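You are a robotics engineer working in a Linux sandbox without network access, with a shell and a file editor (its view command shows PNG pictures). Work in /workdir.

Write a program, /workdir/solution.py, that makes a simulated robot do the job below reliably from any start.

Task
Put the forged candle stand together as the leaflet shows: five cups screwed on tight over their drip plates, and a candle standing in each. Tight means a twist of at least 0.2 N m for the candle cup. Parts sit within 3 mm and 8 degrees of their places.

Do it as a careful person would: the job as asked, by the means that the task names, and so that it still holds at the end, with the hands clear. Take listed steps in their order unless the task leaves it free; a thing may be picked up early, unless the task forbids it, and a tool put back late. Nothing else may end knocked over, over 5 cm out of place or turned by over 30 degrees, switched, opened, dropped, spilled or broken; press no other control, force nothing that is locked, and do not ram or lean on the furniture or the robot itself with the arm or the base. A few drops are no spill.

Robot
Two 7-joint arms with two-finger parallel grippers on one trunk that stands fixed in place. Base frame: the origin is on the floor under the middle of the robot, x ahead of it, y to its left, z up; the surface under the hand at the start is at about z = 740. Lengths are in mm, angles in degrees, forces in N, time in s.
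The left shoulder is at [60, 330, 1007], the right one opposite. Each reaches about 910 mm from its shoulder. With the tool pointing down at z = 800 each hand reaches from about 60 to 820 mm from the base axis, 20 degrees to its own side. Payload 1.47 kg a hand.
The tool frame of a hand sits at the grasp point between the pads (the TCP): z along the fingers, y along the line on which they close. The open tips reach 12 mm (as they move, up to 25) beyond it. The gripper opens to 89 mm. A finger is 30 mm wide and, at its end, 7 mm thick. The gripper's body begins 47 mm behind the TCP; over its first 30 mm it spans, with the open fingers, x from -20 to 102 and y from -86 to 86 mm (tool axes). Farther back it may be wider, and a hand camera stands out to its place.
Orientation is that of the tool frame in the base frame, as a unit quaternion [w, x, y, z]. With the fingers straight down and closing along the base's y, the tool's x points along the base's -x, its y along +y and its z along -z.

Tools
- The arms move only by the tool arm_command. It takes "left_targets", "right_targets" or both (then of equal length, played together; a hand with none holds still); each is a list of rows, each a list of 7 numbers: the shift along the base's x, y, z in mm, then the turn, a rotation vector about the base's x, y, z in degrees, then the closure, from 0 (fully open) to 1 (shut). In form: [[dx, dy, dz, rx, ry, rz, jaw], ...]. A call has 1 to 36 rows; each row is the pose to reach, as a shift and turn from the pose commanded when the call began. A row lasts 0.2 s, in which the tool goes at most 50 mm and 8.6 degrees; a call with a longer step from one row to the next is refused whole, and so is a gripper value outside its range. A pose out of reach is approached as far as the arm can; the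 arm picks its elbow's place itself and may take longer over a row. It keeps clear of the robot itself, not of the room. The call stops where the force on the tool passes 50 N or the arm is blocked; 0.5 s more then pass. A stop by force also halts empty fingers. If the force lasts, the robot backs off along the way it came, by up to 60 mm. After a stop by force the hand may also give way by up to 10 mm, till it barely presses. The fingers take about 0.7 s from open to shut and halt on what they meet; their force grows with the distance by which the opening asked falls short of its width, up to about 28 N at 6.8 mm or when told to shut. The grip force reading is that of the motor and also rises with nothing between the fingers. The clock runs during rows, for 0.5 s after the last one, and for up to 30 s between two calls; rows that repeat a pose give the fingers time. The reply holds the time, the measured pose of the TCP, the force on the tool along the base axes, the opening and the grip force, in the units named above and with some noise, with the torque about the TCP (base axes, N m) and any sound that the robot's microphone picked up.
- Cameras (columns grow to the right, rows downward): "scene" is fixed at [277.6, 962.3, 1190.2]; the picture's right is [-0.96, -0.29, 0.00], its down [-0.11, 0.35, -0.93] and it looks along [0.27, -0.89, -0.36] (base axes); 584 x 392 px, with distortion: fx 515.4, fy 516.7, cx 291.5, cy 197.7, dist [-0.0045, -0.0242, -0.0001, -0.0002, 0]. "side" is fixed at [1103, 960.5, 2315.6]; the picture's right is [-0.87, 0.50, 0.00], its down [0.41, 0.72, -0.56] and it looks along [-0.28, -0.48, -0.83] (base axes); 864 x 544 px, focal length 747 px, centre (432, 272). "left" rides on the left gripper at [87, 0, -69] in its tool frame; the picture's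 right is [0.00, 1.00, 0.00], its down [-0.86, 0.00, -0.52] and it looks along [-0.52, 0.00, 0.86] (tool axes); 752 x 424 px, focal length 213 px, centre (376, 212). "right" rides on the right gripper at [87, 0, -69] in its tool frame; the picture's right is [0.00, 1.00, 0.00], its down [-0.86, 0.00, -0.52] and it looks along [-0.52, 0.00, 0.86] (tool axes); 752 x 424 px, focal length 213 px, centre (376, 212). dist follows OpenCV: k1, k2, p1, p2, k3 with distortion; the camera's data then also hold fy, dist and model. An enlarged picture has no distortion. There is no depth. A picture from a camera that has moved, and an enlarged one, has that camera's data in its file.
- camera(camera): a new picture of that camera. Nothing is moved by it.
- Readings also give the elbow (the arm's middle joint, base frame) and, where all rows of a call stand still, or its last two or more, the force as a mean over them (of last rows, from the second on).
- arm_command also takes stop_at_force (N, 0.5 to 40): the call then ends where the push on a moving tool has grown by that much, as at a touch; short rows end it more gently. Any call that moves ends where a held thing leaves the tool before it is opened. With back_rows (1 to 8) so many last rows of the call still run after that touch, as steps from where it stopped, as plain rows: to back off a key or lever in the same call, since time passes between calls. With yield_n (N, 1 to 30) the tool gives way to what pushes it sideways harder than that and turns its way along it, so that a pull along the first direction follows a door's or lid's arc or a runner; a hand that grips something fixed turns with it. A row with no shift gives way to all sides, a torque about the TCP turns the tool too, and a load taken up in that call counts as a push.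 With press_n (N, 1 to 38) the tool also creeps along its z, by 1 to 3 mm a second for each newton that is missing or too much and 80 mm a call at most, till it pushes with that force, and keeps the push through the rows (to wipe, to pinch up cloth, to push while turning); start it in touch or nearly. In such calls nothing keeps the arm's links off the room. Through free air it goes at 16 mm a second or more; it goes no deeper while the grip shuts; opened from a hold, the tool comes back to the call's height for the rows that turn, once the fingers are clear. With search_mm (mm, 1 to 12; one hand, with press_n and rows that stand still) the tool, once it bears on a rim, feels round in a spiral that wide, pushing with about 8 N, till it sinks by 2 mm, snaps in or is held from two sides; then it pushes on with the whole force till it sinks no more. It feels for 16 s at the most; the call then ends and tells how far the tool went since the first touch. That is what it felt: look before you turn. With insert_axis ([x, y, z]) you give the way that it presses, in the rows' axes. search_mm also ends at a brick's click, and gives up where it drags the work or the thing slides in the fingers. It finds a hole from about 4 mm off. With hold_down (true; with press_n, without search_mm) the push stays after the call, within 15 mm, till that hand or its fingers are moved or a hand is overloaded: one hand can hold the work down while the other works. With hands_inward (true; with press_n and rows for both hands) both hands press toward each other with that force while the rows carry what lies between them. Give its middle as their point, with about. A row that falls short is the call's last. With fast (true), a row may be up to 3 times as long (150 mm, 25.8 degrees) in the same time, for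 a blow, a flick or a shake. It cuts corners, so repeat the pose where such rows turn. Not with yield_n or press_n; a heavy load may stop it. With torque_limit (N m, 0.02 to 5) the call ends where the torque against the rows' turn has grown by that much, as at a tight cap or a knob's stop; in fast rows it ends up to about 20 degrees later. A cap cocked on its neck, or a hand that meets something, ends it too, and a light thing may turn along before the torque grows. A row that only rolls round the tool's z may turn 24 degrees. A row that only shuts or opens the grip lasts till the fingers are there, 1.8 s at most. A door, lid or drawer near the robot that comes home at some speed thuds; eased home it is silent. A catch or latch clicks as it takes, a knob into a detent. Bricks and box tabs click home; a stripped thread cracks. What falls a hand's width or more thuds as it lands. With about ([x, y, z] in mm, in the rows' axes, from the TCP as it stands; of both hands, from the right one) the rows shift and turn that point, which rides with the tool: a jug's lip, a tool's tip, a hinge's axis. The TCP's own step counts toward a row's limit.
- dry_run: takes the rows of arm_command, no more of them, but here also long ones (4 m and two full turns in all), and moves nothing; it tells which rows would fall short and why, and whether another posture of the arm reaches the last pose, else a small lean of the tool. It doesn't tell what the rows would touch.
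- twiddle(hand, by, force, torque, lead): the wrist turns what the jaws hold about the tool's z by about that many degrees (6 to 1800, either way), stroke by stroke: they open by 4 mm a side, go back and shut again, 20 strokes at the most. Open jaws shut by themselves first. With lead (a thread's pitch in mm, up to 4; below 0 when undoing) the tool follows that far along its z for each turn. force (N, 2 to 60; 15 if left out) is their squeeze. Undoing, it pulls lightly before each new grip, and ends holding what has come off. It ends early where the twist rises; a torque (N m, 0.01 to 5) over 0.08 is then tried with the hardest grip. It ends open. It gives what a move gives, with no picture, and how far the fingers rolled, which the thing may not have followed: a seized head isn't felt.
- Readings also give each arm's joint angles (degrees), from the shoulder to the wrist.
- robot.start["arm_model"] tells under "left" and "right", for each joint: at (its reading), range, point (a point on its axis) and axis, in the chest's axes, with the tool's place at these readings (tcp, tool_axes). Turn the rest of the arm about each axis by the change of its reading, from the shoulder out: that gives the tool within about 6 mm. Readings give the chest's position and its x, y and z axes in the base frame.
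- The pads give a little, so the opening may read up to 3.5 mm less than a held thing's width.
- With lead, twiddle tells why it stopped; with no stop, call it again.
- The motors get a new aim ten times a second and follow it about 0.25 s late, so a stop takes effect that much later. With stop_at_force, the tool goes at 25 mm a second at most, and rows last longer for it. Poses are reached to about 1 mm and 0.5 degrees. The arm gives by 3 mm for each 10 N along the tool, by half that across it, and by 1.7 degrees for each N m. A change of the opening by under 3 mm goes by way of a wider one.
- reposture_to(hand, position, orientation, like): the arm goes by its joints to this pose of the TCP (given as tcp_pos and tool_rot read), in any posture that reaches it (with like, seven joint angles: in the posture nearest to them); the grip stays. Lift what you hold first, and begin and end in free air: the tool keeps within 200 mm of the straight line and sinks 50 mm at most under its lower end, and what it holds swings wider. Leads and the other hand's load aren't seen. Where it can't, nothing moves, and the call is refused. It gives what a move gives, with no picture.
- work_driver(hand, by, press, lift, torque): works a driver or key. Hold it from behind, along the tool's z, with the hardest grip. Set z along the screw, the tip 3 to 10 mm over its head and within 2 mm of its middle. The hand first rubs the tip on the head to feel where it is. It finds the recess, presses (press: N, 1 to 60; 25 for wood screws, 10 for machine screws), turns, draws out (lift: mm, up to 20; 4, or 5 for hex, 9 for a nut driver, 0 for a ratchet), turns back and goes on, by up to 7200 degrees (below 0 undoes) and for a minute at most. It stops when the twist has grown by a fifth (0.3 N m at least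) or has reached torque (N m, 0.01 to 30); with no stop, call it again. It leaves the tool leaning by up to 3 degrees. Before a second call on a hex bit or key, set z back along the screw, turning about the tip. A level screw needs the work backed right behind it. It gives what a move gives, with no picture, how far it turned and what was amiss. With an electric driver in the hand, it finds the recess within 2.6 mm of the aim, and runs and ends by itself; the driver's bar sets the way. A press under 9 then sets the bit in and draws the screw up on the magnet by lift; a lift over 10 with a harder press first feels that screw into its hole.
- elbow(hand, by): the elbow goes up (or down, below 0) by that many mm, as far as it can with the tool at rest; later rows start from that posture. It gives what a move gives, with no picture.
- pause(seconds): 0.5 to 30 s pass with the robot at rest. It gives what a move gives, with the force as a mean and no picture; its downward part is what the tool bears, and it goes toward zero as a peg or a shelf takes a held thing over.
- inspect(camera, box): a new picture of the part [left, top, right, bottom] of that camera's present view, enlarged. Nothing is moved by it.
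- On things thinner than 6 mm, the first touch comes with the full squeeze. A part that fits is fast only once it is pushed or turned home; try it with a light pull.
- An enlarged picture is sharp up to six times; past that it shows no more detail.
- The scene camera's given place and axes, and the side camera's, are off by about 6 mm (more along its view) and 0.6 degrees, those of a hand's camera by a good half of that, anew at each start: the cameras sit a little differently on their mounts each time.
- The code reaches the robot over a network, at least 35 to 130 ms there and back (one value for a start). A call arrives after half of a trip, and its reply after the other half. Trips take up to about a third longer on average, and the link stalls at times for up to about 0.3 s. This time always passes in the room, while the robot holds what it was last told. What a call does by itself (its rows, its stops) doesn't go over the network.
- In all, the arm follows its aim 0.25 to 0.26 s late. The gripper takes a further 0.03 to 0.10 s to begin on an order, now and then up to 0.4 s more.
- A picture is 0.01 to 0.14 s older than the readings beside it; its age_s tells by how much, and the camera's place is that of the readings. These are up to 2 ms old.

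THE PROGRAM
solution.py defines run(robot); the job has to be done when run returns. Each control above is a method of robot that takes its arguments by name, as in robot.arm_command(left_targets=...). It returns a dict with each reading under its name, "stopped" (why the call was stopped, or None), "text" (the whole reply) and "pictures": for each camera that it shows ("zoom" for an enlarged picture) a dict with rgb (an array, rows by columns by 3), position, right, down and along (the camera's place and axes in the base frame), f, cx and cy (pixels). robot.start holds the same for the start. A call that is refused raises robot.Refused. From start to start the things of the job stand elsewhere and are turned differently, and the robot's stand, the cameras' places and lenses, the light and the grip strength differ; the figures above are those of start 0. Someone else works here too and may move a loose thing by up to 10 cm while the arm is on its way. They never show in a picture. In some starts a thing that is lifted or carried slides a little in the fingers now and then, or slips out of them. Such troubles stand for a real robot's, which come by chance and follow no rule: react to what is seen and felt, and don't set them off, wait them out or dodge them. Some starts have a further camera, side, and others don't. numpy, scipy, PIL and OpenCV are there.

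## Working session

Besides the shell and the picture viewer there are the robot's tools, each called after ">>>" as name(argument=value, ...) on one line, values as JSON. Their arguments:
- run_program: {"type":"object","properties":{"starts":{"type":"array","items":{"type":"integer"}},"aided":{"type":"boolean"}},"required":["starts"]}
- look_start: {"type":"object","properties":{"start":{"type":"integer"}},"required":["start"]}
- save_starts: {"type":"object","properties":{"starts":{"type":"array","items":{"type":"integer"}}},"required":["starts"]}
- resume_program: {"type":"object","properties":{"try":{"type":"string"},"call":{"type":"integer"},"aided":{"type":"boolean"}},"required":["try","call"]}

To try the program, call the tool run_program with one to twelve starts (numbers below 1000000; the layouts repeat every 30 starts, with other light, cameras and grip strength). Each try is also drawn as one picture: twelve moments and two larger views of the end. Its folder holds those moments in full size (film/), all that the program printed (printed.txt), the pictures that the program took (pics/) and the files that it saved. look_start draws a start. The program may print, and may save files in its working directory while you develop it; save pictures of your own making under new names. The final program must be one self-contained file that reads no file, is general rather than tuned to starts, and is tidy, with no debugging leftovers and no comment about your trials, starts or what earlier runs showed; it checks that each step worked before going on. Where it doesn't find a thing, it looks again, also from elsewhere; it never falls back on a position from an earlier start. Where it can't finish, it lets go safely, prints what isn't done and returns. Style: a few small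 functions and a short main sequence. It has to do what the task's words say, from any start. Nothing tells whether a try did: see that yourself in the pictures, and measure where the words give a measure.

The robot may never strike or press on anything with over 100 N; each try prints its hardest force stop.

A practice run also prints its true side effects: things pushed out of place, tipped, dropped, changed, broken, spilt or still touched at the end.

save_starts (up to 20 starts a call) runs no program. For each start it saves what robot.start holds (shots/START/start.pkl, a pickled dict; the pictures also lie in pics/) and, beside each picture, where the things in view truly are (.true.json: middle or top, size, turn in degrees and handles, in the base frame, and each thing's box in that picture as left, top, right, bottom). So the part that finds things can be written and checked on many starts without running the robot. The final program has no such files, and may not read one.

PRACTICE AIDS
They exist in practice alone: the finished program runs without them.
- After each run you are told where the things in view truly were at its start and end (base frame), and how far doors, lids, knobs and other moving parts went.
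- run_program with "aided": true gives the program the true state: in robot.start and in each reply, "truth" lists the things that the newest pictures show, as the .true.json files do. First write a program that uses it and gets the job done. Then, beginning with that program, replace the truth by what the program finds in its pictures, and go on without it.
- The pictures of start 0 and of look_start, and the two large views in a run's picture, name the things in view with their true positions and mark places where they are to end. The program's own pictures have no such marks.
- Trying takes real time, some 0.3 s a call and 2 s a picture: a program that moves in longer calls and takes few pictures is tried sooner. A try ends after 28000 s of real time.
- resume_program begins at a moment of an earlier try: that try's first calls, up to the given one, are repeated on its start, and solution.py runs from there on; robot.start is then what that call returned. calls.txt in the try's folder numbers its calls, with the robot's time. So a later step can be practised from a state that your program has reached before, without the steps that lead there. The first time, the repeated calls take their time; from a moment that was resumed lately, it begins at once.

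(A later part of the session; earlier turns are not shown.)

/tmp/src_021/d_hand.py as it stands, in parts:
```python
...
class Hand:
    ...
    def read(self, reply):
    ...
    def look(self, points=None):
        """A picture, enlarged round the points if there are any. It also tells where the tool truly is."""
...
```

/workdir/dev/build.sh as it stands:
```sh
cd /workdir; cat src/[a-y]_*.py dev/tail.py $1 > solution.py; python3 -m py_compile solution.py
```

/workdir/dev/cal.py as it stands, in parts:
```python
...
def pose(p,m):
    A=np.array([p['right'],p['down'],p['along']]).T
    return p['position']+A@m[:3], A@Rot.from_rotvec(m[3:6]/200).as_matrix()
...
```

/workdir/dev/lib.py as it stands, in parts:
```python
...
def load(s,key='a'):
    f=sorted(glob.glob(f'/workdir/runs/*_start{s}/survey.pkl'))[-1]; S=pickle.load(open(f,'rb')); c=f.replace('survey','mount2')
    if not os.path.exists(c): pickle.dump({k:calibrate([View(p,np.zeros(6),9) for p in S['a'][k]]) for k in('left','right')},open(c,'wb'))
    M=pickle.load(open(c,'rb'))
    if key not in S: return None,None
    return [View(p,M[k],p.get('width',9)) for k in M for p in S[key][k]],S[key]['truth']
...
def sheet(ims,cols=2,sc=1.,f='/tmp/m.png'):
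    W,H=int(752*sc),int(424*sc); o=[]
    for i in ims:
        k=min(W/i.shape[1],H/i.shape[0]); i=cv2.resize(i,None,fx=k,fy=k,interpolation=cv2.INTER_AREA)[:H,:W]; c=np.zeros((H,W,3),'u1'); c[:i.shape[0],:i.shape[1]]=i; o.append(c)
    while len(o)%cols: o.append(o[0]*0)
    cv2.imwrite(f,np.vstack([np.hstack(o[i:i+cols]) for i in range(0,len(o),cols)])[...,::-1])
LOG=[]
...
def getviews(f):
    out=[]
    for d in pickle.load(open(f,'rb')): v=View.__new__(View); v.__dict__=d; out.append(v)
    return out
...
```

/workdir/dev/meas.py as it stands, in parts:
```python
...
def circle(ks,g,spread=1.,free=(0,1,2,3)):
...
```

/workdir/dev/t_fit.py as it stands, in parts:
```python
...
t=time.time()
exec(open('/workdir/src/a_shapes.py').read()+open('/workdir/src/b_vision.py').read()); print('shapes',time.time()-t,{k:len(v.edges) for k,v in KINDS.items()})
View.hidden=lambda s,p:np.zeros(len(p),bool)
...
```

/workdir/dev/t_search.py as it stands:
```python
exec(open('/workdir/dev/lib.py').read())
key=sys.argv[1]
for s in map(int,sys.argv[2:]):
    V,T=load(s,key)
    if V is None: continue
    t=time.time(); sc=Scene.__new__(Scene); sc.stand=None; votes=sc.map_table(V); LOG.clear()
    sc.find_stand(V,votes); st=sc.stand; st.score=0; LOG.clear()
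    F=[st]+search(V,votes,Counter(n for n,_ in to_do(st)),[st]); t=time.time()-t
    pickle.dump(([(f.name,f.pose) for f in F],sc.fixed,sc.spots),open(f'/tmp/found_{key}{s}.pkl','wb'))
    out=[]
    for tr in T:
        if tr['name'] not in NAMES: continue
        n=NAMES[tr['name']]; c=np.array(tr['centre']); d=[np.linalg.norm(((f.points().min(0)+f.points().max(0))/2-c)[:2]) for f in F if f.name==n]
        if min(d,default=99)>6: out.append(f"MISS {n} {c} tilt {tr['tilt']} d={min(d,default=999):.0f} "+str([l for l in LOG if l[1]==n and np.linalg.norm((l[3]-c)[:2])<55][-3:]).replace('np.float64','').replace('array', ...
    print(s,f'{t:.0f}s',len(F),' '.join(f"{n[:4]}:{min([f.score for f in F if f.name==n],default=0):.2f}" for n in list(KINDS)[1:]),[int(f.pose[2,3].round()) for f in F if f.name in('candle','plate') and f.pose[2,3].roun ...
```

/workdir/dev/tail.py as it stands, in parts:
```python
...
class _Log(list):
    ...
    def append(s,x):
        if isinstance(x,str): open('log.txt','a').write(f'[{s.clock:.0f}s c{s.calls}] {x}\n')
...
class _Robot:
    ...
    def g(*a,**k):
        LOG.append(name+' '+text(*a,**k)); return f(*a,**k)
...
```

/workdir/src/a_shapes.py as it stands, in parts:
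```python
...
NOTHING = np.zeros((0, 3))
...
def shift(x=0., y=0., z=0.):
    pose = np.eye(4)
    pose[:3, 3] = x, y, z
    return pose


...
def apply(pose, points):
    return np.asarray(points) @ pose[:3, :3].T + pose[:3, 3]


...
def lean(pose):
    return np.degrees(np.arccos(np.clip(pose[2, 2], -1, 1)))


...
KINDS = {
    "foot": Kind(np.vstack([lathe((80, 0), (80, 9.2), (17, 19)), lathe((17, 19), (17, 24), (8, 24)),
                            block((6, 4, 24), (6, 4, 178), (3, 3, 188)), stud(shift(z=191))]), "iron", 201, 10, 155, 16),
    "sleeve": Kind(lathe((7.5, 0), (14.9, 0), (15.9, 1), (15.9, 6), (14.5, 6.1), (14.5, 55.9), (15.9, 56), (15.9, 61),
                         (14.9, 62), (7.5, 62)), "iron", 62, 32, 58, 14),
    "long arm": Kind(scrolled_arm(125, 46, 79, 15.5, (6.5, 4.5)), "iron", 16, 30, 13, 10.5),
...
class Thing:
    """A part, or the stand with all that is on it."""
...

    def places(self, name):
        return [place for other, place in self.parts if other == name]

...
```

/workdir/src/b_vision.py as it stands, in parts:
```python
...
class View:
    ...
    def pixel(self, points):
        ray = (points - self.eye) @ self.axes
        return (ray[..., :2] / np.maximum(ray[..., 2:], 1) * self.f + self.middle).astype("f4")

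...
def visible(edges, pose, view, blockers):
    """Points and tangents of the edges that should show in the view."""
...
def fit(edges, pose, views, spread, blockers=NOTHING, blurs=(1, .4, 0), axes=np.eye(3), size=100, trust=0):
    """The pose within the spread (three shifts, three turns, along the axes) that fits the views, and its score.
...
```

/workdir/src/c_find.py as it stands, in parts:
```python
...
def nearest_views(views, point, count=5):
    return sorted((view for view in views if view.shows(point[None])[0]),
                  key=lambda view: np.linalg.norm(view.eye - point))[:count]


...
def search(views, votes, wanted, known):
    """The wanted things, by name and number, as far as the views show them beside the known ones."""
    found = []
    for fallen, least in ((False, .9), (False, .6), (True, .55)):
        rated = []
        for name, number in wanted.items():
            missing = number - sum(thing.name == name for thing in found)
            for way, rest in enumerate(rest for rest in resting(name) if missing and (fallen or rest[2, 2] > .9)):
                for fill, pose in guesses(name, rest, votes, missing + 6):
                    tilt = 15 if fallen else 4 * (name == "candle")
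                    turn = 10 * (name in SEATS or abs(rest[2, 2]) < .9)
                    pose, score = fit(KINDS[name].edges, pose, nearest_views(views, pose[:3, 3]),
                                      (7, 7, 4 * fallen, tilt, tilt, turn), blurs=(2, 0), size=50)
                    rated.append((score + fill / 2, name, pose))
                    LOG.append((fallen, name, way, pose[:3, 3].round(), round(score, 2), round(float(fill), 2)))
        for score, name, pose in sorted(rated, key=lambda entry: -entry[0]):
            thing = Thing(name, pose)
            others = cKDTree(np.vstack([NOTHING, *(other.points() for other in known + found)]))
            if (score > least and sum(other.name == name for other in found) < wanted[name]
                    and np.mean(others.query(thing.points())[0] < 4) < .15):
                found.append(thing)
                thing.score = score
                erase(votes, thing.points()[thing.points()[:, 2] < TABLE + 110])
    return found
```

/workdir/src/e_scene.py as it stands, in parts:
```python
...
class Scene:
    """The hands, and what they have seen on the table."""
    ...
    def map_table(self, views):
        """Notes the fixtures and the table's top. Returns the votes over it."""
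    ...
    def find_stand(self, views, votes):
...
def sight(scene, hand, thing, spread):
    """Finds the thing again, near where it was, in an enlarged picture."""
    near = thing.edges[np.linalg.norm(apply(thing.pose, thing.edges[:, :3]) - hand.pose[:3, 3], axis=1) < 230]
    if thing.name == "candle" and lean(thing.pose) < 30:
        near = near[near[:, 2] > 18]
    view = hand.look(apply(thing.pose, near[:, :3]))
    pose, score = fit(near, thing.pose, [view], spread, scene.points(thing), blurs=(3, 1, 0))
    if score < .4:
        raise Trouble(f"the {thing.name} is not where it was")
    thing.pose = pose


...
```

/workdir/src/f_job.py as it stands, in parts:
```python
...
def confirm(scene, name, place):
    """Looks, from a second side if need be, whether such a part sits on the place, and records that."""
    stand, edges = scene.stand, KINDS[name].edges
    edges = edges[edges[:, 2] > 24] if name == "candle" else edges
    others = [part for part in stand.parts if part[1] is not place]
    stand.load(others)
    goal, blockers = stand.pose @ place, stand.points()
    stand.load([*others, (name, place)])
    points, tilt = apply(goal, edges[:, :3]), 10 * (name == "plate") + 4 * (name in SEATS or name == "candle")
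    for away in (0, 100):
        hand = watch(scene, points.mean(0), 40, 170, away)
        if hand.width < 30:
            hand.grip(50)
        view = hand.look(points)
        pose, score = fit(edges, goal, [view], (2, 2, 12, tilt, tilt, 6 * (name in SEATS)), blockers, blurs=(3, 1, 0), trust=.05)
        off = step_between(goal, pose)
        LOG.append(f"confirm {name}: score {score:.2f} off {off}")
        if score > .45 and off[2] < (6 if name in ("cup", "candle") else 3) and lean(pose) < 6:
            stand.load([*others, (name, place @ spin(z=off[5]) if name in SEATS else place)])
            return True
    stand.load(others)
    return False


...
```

```bash
cd /workdir && ls runs/024_start0/views*; cat > /tmp/c7.py <<'E'
exec(open('/workdir/dev/lib.py').read())
E=KINDS['candle'].edges
def go(V,cs,tag):
    for c in cs:
        o=f'{tag} {c}'
        for e in (E,E[E[:,2]>17],E[(E[:,2]>17)&(E[:,2]<99.9)]):
            o+=' |'
            for z in (745,740):
                p=shift(c[0],c[1],z); q,s=fit(e,p,nearest_views(V,p[:3,3]),(7,7,0,4,4,0),blurs=(2,0),size=50); o+=f' {s:.2f}({lean(q):.0f})'
        print(o)
for s in (3,7):
    V,T=load(s); cs=[t['centre'] for t in T if t['name']=='candle']; go(V,cs,s)
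    if s==7:
        p=shift(*cs[2][:2],745); ims=[]
        for v in nearest_views(V,p[:3,3])+nearest_views(V,p[:3,3])[:1]:
            uv=v.pixel(apply(p,E[:,:3])); m=uv.mean(0).astype(int); lo=np.clip(m-(80,45),0,None); k=4
            b=cv2.resize((255*(v.rgb/255.)**.7).astype('u1')[lo[1]:lo[1]+90,lo[0]:lo[0]+160],None,fx=k,fy=k,interpolation=cv2.INTER_CUBIC)
            for u in v.pixel(visible(E,p,v,NOTHING)[0]): cv2.circle(b,tuple((((u-lo+.5)*k-.5)*8).round().astype(int).tolist()),8,(0,255,0),-1,cv2.LINE_AA,3)
            ims.append(b)
        sheet(ims,3,.66)
f=sorted(glob.glob('/workdir/runs/024_start0/views_*.pkl'),key=lambda f:int(f.split('_')[-1][:-4]))
go(getviews(f[2]),[(343,89)],'t'); go(getviews(f[3]),[(560,14)],'t')
E
python3 /tmp/c7.py
```

```text
runs/024_start0/views_35.pkl
runs/024_start0/views_412.pkl
runs/024_start0/views_592.pkl
runs/024_start0/views_693.pkl
runs/024_start0/views_70.pkl
runs/024_start0/views_740.pkl
runs/024_start0/views_782.pkl
runs/024_start0/views_816.pkl
runs/024_start0/views_860.pkl
runs/024_start0/views_894.pkl
runs/024_start0/views_938.pkl
runs/024_start0/views_975.pkl
3 [398.0, 447.0, 791.0] | 0.67(3) 0.56(4) | 0.74(4) 0.60(4) | 0.81(3) 0.67(4)
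3 [405.0, 391.0, 791.0] | 0.72(3) 0.53(2) | 0.83(3) 0.57(4) | 0.88(4) 0.68(3)
3 [412.0, 336.0, 791.0] | 0.60(2) 0.76(2) | 0.92(1) 0.61(4) | 0.98(1) 0.80(3)
3 [419.0, 280.0, 791.0] | 0.46(6) 0.41(6) | 0.70(4) 0.66(1) | 0.84(3) 0.70(4)
3 [426.0, 224.0, 791.0] | 0.37(4) 0.38(3) | 0.48(4) 0.46(3) | 0.54(3) 0.51(3)
7 [396.0, 357.0, 791.0] | 0.84(5) 0.86(5) | 0.87(6) 0.92(3) | 0.99(6) 0.95(5)
7 [407.0, 302.0, 791.0] | 0.75(0) 0.63(0) | 0.84(1) 0.79(1) | 0.97(2) 0.79(2)
7 [418.0, 247.0, 791.0] | 0.55(2) 0.52(1) | 0.67(3) 0.55(4) | 0.72(3) 0.66(3)
7 [429.0, 192.0, 791.0] | 0.42(1) 0.34(3) | 0.65(2) 0.49(2) | 0.68(3) 0.54(3)
7 [440.0, 137.0, 791.0] | 0.59(4) 0.40(4) | 0.71(1) 0.56(1) | 0.79(3) 0.60(2)
t (343, 89) | 0.05(6) 0.06(4) | 0.07(1) 0.06(4) | 0.06(2) 0.08(4)
t (560, 14) | 0.19(5) 0.18(3) | 0.17(5) 0.17(5) | 0.20(4) 0.19(5)
```

View /tmp/m.png

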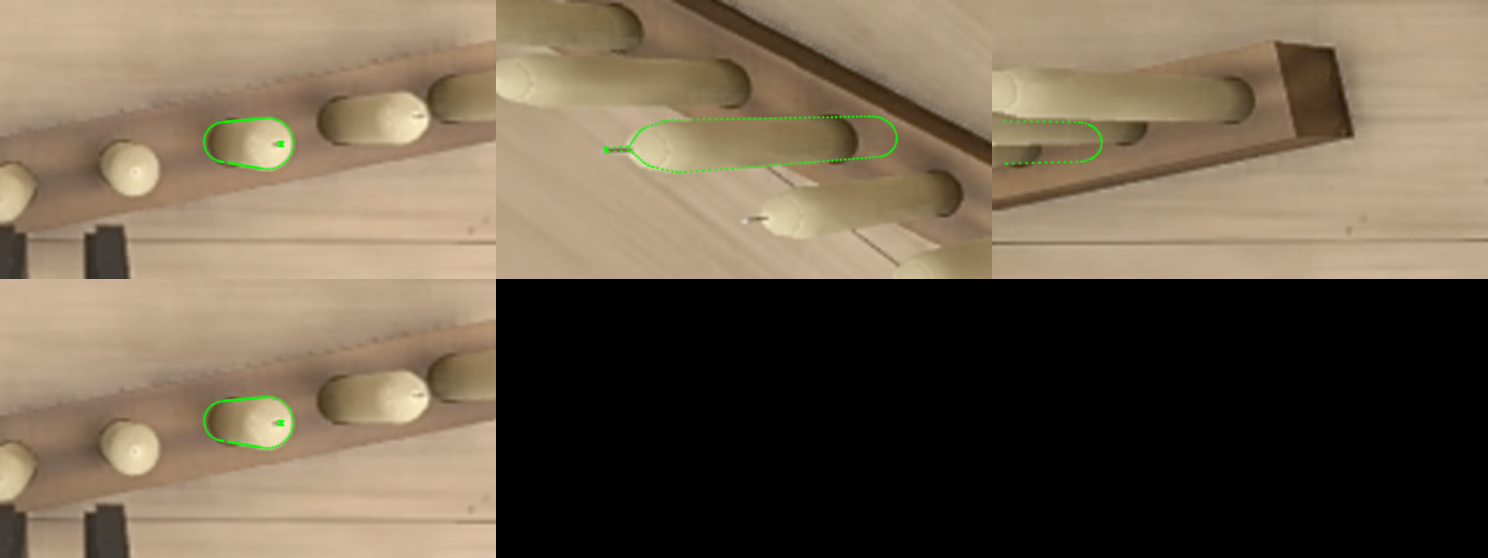

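```bash
cd /workdir && python3 - <<'E'
s=open('src/a_shapes.py').read()
s=s.replace('''    def places(self, name):''','''    def exposed(self):
        """Its edges, less those of a standing candle that a rack or a cup may hide."""
        return self.edges[self.edges[:, 2] > 20] if self.name == "candle" and lean(self.pose) < 30 else self.edges

    def places(self, name):''')
open('src/a_shapes.py','w').write(s)
s=open('src/c_find.py').read()
s=s.replace("pose, score = fit(KINDS[name].edges, pose, nearest_views(views, pose[:3, 3]),","pose, score = fit(Thing(name, pose).exposed(), pose, nearest_views(views, pose[:3, 3]),")
s=s.replace("tilt = 15 if fallen else 4 * (name == \"candle\")","tilt = 15 if fallen else 3 * (name == \"candle\")")
s=s.replace("blurs=(2, 0), size=50)\n                    rated.append((score + fill / 2, name, pose))","blurs=(2, 0), size=50)\n                    rated.append((score + fill / 2 - .06 * (way > 0), name, pose))")
open('src/c_find.py','w').write(s)
s=open('src/e_scene.py').read()
a=s.index("    near = thing.edges[np.linalg.norm(apply(thing.pose, thing.edges"); b=s.index("    view = hand.look(apply(thing.pose, near[:, :3]))")
s=s[:a]+'''    near = thing.exposed()
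    near = near[np.linalg.norm(apply(thing.pose, near[:, :3]) - hand.pose[:3, 3], axis=1) < 230]
'''+s[b:]
open('src/e_scene.py','w').write(s)
s=open('src/f_job.py').read()
s=s.replace('''    stand, edges = scene.stand, KINDS[name].edges
    edges = edges[edges[:, 2] > 24] if name == "candle" else edges
''','''    stand, edges = scene.stand, Thing(name, place).exposed()
''')
open('src/f_job.py','w').write(s)
E
cat > /tmp/c8.py <<'E'
exec(open('/workdir/dev/lib.py').read())
for c,want in ((592,{'candle':3}),(740,{'candle':1}),(412,{'cup':3,'candle':5})):
    V=getviews(f'/workdir/runs/024_start0/views_{c}.pkl')
    f=sorted((g for g in glob.glob('/workdir/runs/024_start0/state_*.pkl') if int(g.split('_')[-1][:-4])<c),key=lambda f:int(f.split('_')[-1][:-4]))[-1]
    d=pickle.load(open(f,'rb')); sc=Scene.__new__(Scene); sc.stand=Thing('foot',d['stand'][0]); sc.stand.load(d['stand'][1])
    votes=sc.map_table(V); sc.find_stand(V,votes); print(LOG[-1])
    for t in search(V,votes,Counter(want),[sc.stand]): print(c,t.name,t.pose[:3,3],round(lean(t.pose)),round(t.score,2))
E
(python3 dev/t_search.py a 0 1 3 5 > /tmp/a.txt 2>&1 & (python3 dev/t_search.py a 7 9 11; python3 /tmp/c8.py) > /tmp/b.txt 2>&1; wait); cat /tmp/a.txt /tmp/b.txt | cut -c1-300
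```

```text
0 14s 21 slee:1.43 long:1.10 coll:1.38 shor:1.03 spin:1.21 plat:1.33 cup:1.26 cand:0.94 []
1 17s 21 slee:1.47 long:1.01 coll:1.19 shor:1.09 spin:1.17 plat:1.29 cup:1.29 cand:0.87 []
3 15s 21 slee:1.57 long:1.12 coll:1.36 shor:0.96 spin:1.18 plat:1.24 cup:1.31 cand:0.83 []
5 11s 21 slee:1.58 long:1.12 coll:1.43 shor:1.15 spin:1.24 plat:1.41 cup:1.34 cand:1.06 []
7 15s 21 slee:1.45 long:1.13 coll:1.39 shor:1.05 spin:1.30 plat:1.26 cup:1.37 cand:0.86 []
9 17s 21 slee:1.40 long:1.09 coll:1.41 shor:0.97 spin:1.16 plat:1.32 cup:1.26 cand:0.90 []
11 13s 21 slee:1.58 long:1.12 coll:1.38 shor:1.05 spin:1.16 plat:1.36 cup:1.36 cand:1.04 []
stand 0.65
592 candle [522.41 321.1  745.  ] 0 1.05
592 candle [343.26  89.84 740.02] 2 1.03
592 candle [521.52 379.91 745.1 ] 3 0.93
stand 0.73
740 candle [559.46  13.59 740.  ] 1 0.98
stand 0.62
412 cup [ 417.12 -342.68  740.  ] 0 1.44
412 cup [ 733.29 -437.07  740.  ] 0 1.34
412 cup [ 411.54 -249.93  740.  ] 0 1.24
412 candle [525.77 266.74 745.02] 2 1.21
412 candle [530.58 153.16 745.01] 1 1.21
412 candle [527.87 208.23 745.01] 1 1.16
412 candle [522.14 320.07 745.  ] 1 1.12
412 candle [521.24 380.42 745.09] 3 1.0
```

```bash
cd /workdir && sh dev/build.sh
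```

```text
(no output)
```

>>> run_program(starts=[1,2,3,4,5,6], aided=true)

```text
start 1: the program ran to its end; ended at 658 s after 304 calls; force stops 0; side effects: none; picture: runs/025_start1/film.png
truly, at the start (base frame, mm): candle stand foot middle [791.0, 110.0, 840.0], turned -178.0 degrees; twisted sleeve middle [498.0, 43.0, 771.0], turned -47.0 degrees; long scrolled arm middle [937.0, 344.0, 768.0], turned -43.0 degrees; brass collar middle [604.0, 325.0, 753.0], turned 87.0 degrees; short scrolled arm middle [740.0, 350.0, 765.0], turned -91.0 degrees; bright spindle middle [639.0, 199.0, 763.0], turned 106.0 degrees; drip plate middle [700.0, -189.0, 760.0], turned -92.0 degrees; candle middle [402.0, 385.0, 791.0], turned -65.0 degrees; drip plate middle [697.0, -279.0, 760.0], turned -92.0 degrees; candle middle [426.0, 335.0, 791.0], turned -65.0 degrees; drip plate middle [694.0, -369.0, 760.0], turned -92.0 degrees; candle middle [450.0, 284.0, 791.0], turned -65.0 degrees; drip plate middle [778.0, -236.0, 760.0], turned -92.0 degrees; candle middle [473.0, 233.0, 791.0], turned -65.0 degrees; drip plate middle [776.0, -326.0, 760.0], turned -92.0 degrees; candle middle [497.0, 182.0, 791.0], turned -65.0 degrees
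truly, at the end (base frame, mm): candle stand foot middle [420.0, -2.0, 840.0], turned -178.0 degrees; twisted sleeve middle [420.0, -2.0, 795.0], turned -55.0 degrees; long scrolled arm middle [419.0, -2.0, 854.0], turned 3.0 degrees; brass collar middle [636.0, 319.0, 756.0], turned 26.0 degrees; short scrolled arm middle [740.0, 350.0, 765.0], turned -91.0 degrees; bright spindle middle [639.0, 199.0, 763.0], turned 106.0 degrees; drip plate middle [700.0, -189.0, 760.0], turned -92.0 degrees; candle middle [402.0, 385.0, 791.0], turned -65.0 degrees; drip plate middle [697.0, -279.0, 760.0], turned -92.0 degrees; candle middle [426.0, 335.0, 791.0], turned -65.0 degrees; drip plate middle [694.0, -369.0, 760.0], turned -92.0 degrees; candle middle [450.0, 284.0, 791.0], turned -65.0 degrees; drip plate middle [778.0, -236.0, 760.0], turned -92.0 degrees; candle middle [473.0, 233.0, 791.0], turned -65.0 degrees; drip plate middle [776.0, -326.0, 760.0], turned -92.0 degrees; candle middle [497.0, 182.0, 791.0], turned -65.0 degrees
Trouble: the collar left the fingers
Trouble: the collar is not where it was
Trouble: the collar is not where it was
Trouble: the collar is not where it was
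Trouble: the collar is not where it was
Not done: collar, short arm, spindle, plate, plate, plate, plate, plate, cup, cup, cup, cup, cup, candle, candle, candle, candle, candle

start 2: the program ran to its end; ended at 1168 s after 465 calls; force stops 0; side effects: none; picture: runs/025_start2/film.png
truly, at the start (base frame, mm): candle stand foot middle [652.0, 157.0, 840.0], turned 94.0 degrees; twisted sleeve middle [674.0, 590.0, 771.0], turned -167.0 degrees; long scrolled arm middle [902.0, 215.0, 768.0], turned -152.0 degrees; brass collar middle [611.0, 312.0, 753.0], turned -21.0 degrees; short scrolled arm middle [687.0, 453.0, 765.0], turned -92.0 degrees; bright spindle middle [487.0, 239.0, 763.0], turned -80.0 degrees; drip plate middle [721.0, -32.0, 760.0], turned -108.0 degrees; candle middle [497.0, 575.0, 791.0], turned -83.0 degrees; drip plate middle [692.0, -118.0, 760.0], turned -108.0 degrees; candle middle [504.0, 520.0, 791.0], turned -83.0 degrees; drip plate middle [664.0, -203.0, 760.0], turned -108.0 degrees; candle middle [510.0, 464.0, 791.0], turned -83.0 degrees; drip plate middle [783.0, -100.0, 760.0], turned -108.0 degrees; candle middle [517.0, 408.0, 791.0], turned -83.0 degrees; drip plate middle [754.0, -185.0, 760.0], turned -108.0 degrees; candle middle [523.0, 353.0, 791.0], turned -83.0 degrees
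truly, at the end (base frame, mm): candle stand foot middle [381.0, 60.0, 840.0], turned 95.0 degrees; twisted sleeve middle [380.0, 59.0, 795.0], turned 72.0 degrees; long scrolled arm middle [381.0, 60.0, 854.0], turned 96.0 degrees; brass collar middle [381.0, 59.0, 855.0], turned -59.0 degrees; short scrolled arm middle [381.0, 59.0, 893.0], turned -174.0 degrees; bright spindle middle [380.0, 59.0, 907.0], turned -104.0 degrees; drip plate middle [381.0, 60.0, 934.0], turned -118.0 degrees; candle middle [382.0, 60.0, 990.0], turned -152.0 degrees; drip plate middle [468.0, 69.0, 912.0], turned -88.0 degrees; candle middle [468.0, 68.0, 968.0], turned 178.0 degrees; drip plate middle [294.0, 51.0, 912.0], turned -73.0 degrees; candle middle [293.0, 51.0, 968.0], turned 163.0 degrees; drip plate middle [368.0, 183.0, 876.0], turned -88.0 degrees; candle middle [394.0, -65.0, 932.0], turned 161.0 degrees; drip plate middle [393.0, -65.0, 876.0], turned -83.0 degrees; candle middle [368.0, 184.0, 932.0], turned -64.0 degrees
Trouble: the candle does not sit on its place
The candle stand is together.

start 3: the program ran to its end; ended at 1578 s after 617 calls; force stops 0; side effects: none; picture: runs/025_start3/film.png
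truly, at the start (base frame, mm): candle stand foot middle [687.0, 111.0, 840.0], turned 35.0 degrees; twisted sleeve middle [599.0, 603.0, 771.0], turned 129.0 degrees; long scrolled arm middle [886.0, 373.0, 768.0], turned -17.0 degrees; brass collar middle [537.0, 508.0, 753.0], turned -111.0 degrees; short scrolled arm middle [899.0, 193.0, 765.0], turned -62.0 degrees; bright spindle middle [700.0, 306.0, 763.0], turned -2.0 degrees; drip plate middle [700.0, -51.0, 760.0], turned -108.0 degrees; candle middle [398.0, 447.0, 791.0], turned -83.0 degrees; drip plate middle [671.0, -136.0, 760.0], turned -108.0 degrees; candle middle [405.0, 391.0, 791.0], turned -83.0 degrees; drip plate middle [643.0, -221.0, 760.0], turned -108.0 degrees; candle middle [412.0, 336.0, 791.0], turned -83.0 degrees; drip plate middle [762.0, -119.0, 760.0], turned -108.0 degrees; candle middle [419.0, 280.0, 791.0], turned -83.0 degrees; drip plate middle [733.0, -204.0, 760.0], turned -108.0 degrees; candle middle [426.0, 224.0, 791.0], turned -83.0 degrees
truly, at the end (base frame, mm): candle stand foot middle [381.0, 19.0, 840.0], turned 35.0 degrees; twisted sleeve middle [380.0, 19.0, 795.0], turned 44.0 degrees; long scrolled arm middle [380.0, 19.0, 854.0], turned 35.0 degrees; brass collar middle [380.0, 19.0, 855.0], turned -173.0 degrees; short scrolled arm middle [381.0, 19.0, 893.0], turned -55.0 degrees; bright spindle middle [381.0, 19.0, 907.0], turned -40.0 degrees; drip plate middle [381.0, 20.0, 934.0], turned -84.0 degrees; candle middle [381.0, 19.0, 990.0], turned -138.0 degrees; drip plate middle [332.0, 91.0, 912.0], turned -45.0 degrees; candle middle [331.0, 92.0, 968.0], turned 177.0 degrees; drip plate middle [431.0, -53.0, 912.0], turned -44.0 degrees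; candle middle [431.0, -53.0, 968.0], turned -79.0 degrees; drip plate middle [483.0, 90.0, 876.0], turned -145.0 degrees; candle middle [483.0, 91.0, 932.0], turned -63.0 degrees; drip plate middle [279.0, -52.0, 876.0], turned -59.0 degrees; candle middle [278.0, -53.0, 932.0], turned -93.0 degrees
Trouble: the plate left the fingers
Trouble: the plate has moved in the fingers
Trouble: the cup does not get tight
The candle stand is together.

start 4: the program ran to its end; ended at 1085 s after 416 calls; force stops 0; side effects: none; picture: runs/025_start4/film.png
truly, at the start (base frame, mm): candle stand foot middle [653.0, 112.0, 840.0], turned -164.0 degrees; twisted sleeve middle [646.0, 412.0, 771.0], turned 76.0 degrees; long scrolled arm middle [765.0, 380.0, 768.0], turned -89.0 degrees; brass collar middle [395.0, 363.0, 753.0], turned -76.0 degrees; short scrolled arm middle [706.0, 438.0, 765.0], turned -89.0 degrees; bright spindle middle [821.0, 253.0, 763.0], turned -65.0 degrees; drip plate middle [687.0, -80.0, 760.0], turned -100.0 degrees; candle middle [545.0, 507.0, 791.0], turned -91.0 degrees; drip plate middle [671.0, -169.0, 760.0], turned -100.0 degrees; candle middle [544.0, 451.0, 791.0], turned -91.0 degrees; drip plate middle [655.0, -257.0, 760.0], turned -100.0 degrees; candle middle [543.0, 395.0, 791.0], turned -91.0 degrees; drip plate middle [758.0, -139.0, 760.0], turned -100.0 degrees; candle middle [542.0, 339.0, 791.0], turned -91.0 degrees; drip plate middle [741.0, -228.0, 760.0], turned -100.0 degrees; candle middle [541.0, 283.0, 791.0], turned -91.0 degrees
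truly, at the end (base frame, mm): candle stand foot middle [382.0, -40.0, 840.0], turned -162.0 degrees; twisted sleeve middle [382.0, -39.0, 795.0], turned 29.0 degrees; long scrolled arm middle [382.0, -40.0, 854.0], turned -163.0 degrees; brass collar middle [381.0, -39.0, 855.0], turned -124.0 degrees; short scrolled arm middle [382.0, -40.0, 893.0], turned 108.0 degrees; bright spindle middle [382.0, -41.0, 907.0], turned -106.0 degrees; drip plate middle [382.0, -40.0, 934.0], turned -67.0 degrees; candle middle [381.0, -40.0, 990.0], turned -148.0 degrees; drip plate middle [355.0, 43.0, 912.0], turned -38.0 degrees; candle middle [355.0, 43.0, 968.0], turned -178.0 degrees; drip plate middle [408.0, -124.0, 912.0], turned -22.0 degrees; candle middle [409.0, -124.0, 968.0], turned 166.0 degrees; drip plate middle [501.0, -3.0, 876.0], turned -83.0 degrees; candle middle [502.0, -4.0, 932.0], turned -178.0 degrees; drip plate middle [262.0, -78.0, 876.0], turned -88.0 degrees; candle middle [262.0, -78.0, 932.0], turned -103.0 degrees
The candle stand is together.

start 5: the program ran to its end; ended at 1311 s after 535 calls; force stops 1, the hardest at 50 N; side effects: none; picture: runs/025_start5/film.png
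truly, at the start (base frame, mm): candle stand foot middle [676.0, 1.0, 840.0], turned 144.0 degrees; twisted sleeve middle [503.0, -44.0, 771.0], turned -177.0 degrees; long scrolled arm middle [866.0, 119.0, 768.0], turned 97.0 degrees; brass collar middle [459.0, 340.0, 753.0], turned -77.0 degrees; short scrolled arm middle [676.0, 259.0, 765.0], turned 58.0 degrees; bright spindle middle [687.0, 403.0, 763.0], turned -71.0 degrees; drip plate middle [690.0, -188.0, 760.0], turned -82.0 degrees; candle middle [525.0, 432.0, 791.0], turned -90.0 degrees; drip plate middle [703.0, -277.0, 760.0], turned -82.0 degrees; candle middle [525.0, 376.0, 791.0], turned -90.0 degrees; drip plate middle [715.0, -366.0, 760.0], turned -82.0 degrees; candle middle [525.0, 320.0, 791.0], turned -90.0 degrees; drip plate middle [775.0, -221.0, 760.0], turned -82.0 degrees; candle middle [525.0, 264.0, 791.0], turned -90.0 degrees; drip plate middle [788.0, -310.0, 760.0], turned -82.0 degrees; candle middle [525.0, 208.0, 791.0], turned -90.0 degrees
truly, at the end (base frame, mm): candle stand foot middle [381.0, -82.0, 840.0], turned 121.0 degrees; twisted sleeve middle [381.0, -82.0, 795.0], turned 166.0 degrees; long scrolled arm middle [381.0, -83.0, 854.0], turned 121.0 degrees; brass collar middle [381.0, -83.0, 855.0], turned -144.0 degrees; short scrolled arm middle [381.0, -83.0, 893.0], turned 31.0 degrees; bright spindle middle [381.0, -83.0, 907.0], turned -129.0 degrees; drip plate middle [382.0, -83.0, 934.0], turned -57.0 degrees; candle middle [382.0, -82.0, 990.0], turned -164.0 degrees; drip plate middle [456.0, -37.0, 912.0], turned -59.0 degrees; candle middle [456.0, -38.0, 968.0], turned -179.0 degrees; drip plate middle [307.0, -128.0, 912.0], turned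 -46.0 degrees; candle middle [306.0, -129.0, 968.0], turned -104.0 degrees; drip plate middle [445.0, -189.0, 876.0], turned -110.0 degrees; candle middle [446.0, -191.0, 932.0], turned -104.0 degrees; drip plate middle [317.0, 23.0, 876.0], turned -76.0 degrees; candle middle [317.0, 24.0, 932.0], turned -89.0 degrees
Trouble: stopped in row 11 (right hand): the force on the tool passed its limit at 50 N (the readings are from after the stop); the commanded pose is now the measured one
Trouble: the long arm left the fingers
The candle stand is together.

start 6: the program ran to its end; ended at 1163 s after 440 calls; force stops 0; side effects: none; picture: runs/025_start6/film.png
truly, at the start (base frame, mm): candle stand foot middle [754.0, 64.0, 840.0], turned -180.0 degrees; twisted sleeve middle [768.0, 248.0, 771.0], turned -9.0 degrees; long scrolled arm middle [822.0, 335.0, 768.0], turned 180.0 degrees; brass collar middle [584.0, 85.0, 753.0], turned -42.0 degrees; short scrolled arm middle [647.0, 490.0, 765.0], turned 89.0 degrees; bright spindle middle [445.0, 348.0, 763.0], turned -76.0 degrees; drip plate middle [627.0, -71.0, 760.0], turned -86.0 degrees; candle middle [513.0, 444.0, 791.0], turned -85.0 degrees; drip plate middle [634.0, -161.0, 760.0], turned -86.0 degrees; candle middle [518.0, 388.0, 791.0], turned -85.0 degrees; drip plate middle [641.0, -251.0, 760.0], turned -86.0 degrees; candle middle [523.0, 332.0, 791.0], turned -85.0 degrees; drip plate middle [710.0, -110.0, 760.0], turned -86.0 degrees; candle middle [528.0, 276.0, 791.0], turned -85.0 degrees; drip plate middle [717.0, -200.0, 760.0], turned -86.0 degrees; candle middle [533.0, 220.0, 791.0], turned -85.0 degrees
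truly, at the end (base frame, mm): candle stand foot middle [379.0, 38.0, 840.0], turned -180.0 degrees; twisted sleeve middle [378.0, 37.0, 795.0], turned -39.0 degrees; long scrolled arm middle [379.0, 38.0, 854.0], turned 180.0 degrees; brass collar middle [379.0, 38.0, 855.0], turned -40.0 degrees; short scrolled arm middle [379.0, 38.0, 893.0], turned -90.0 degrees; bright spindle middle [379.0, 38.0, 907.0], turned -122.0 degrees; drip plate middle [380.0, 38.0, 934.0], turned -100.0 degrees; candle middle [379.0, 38.0, 990.0], turned -146.0 degrees; drip plate middle [379.0, 125.0, 912.0], turned -40.0 degrees; candle middle [379.0, 125.0, 968.0], turned -72.0 degrees; drip plate middle [380.0, -50.0, 912.0], turned -41.0 degrees; candle middle [380.0, -51.0, 968.0], turned -86.0 degrees; drip plate middle [503.0, 37.0, 876.0], turned -54.0 degrees; candle middle [504.0, 38.0, 932.0], turned -70.0 degrees; drip plate middle [255.0, 39.0, 876.0], turned -53.0 degrees; candle middle [255.0, 39.0, 932.0], turned -101.0 degrees
The candle stand is together.
```

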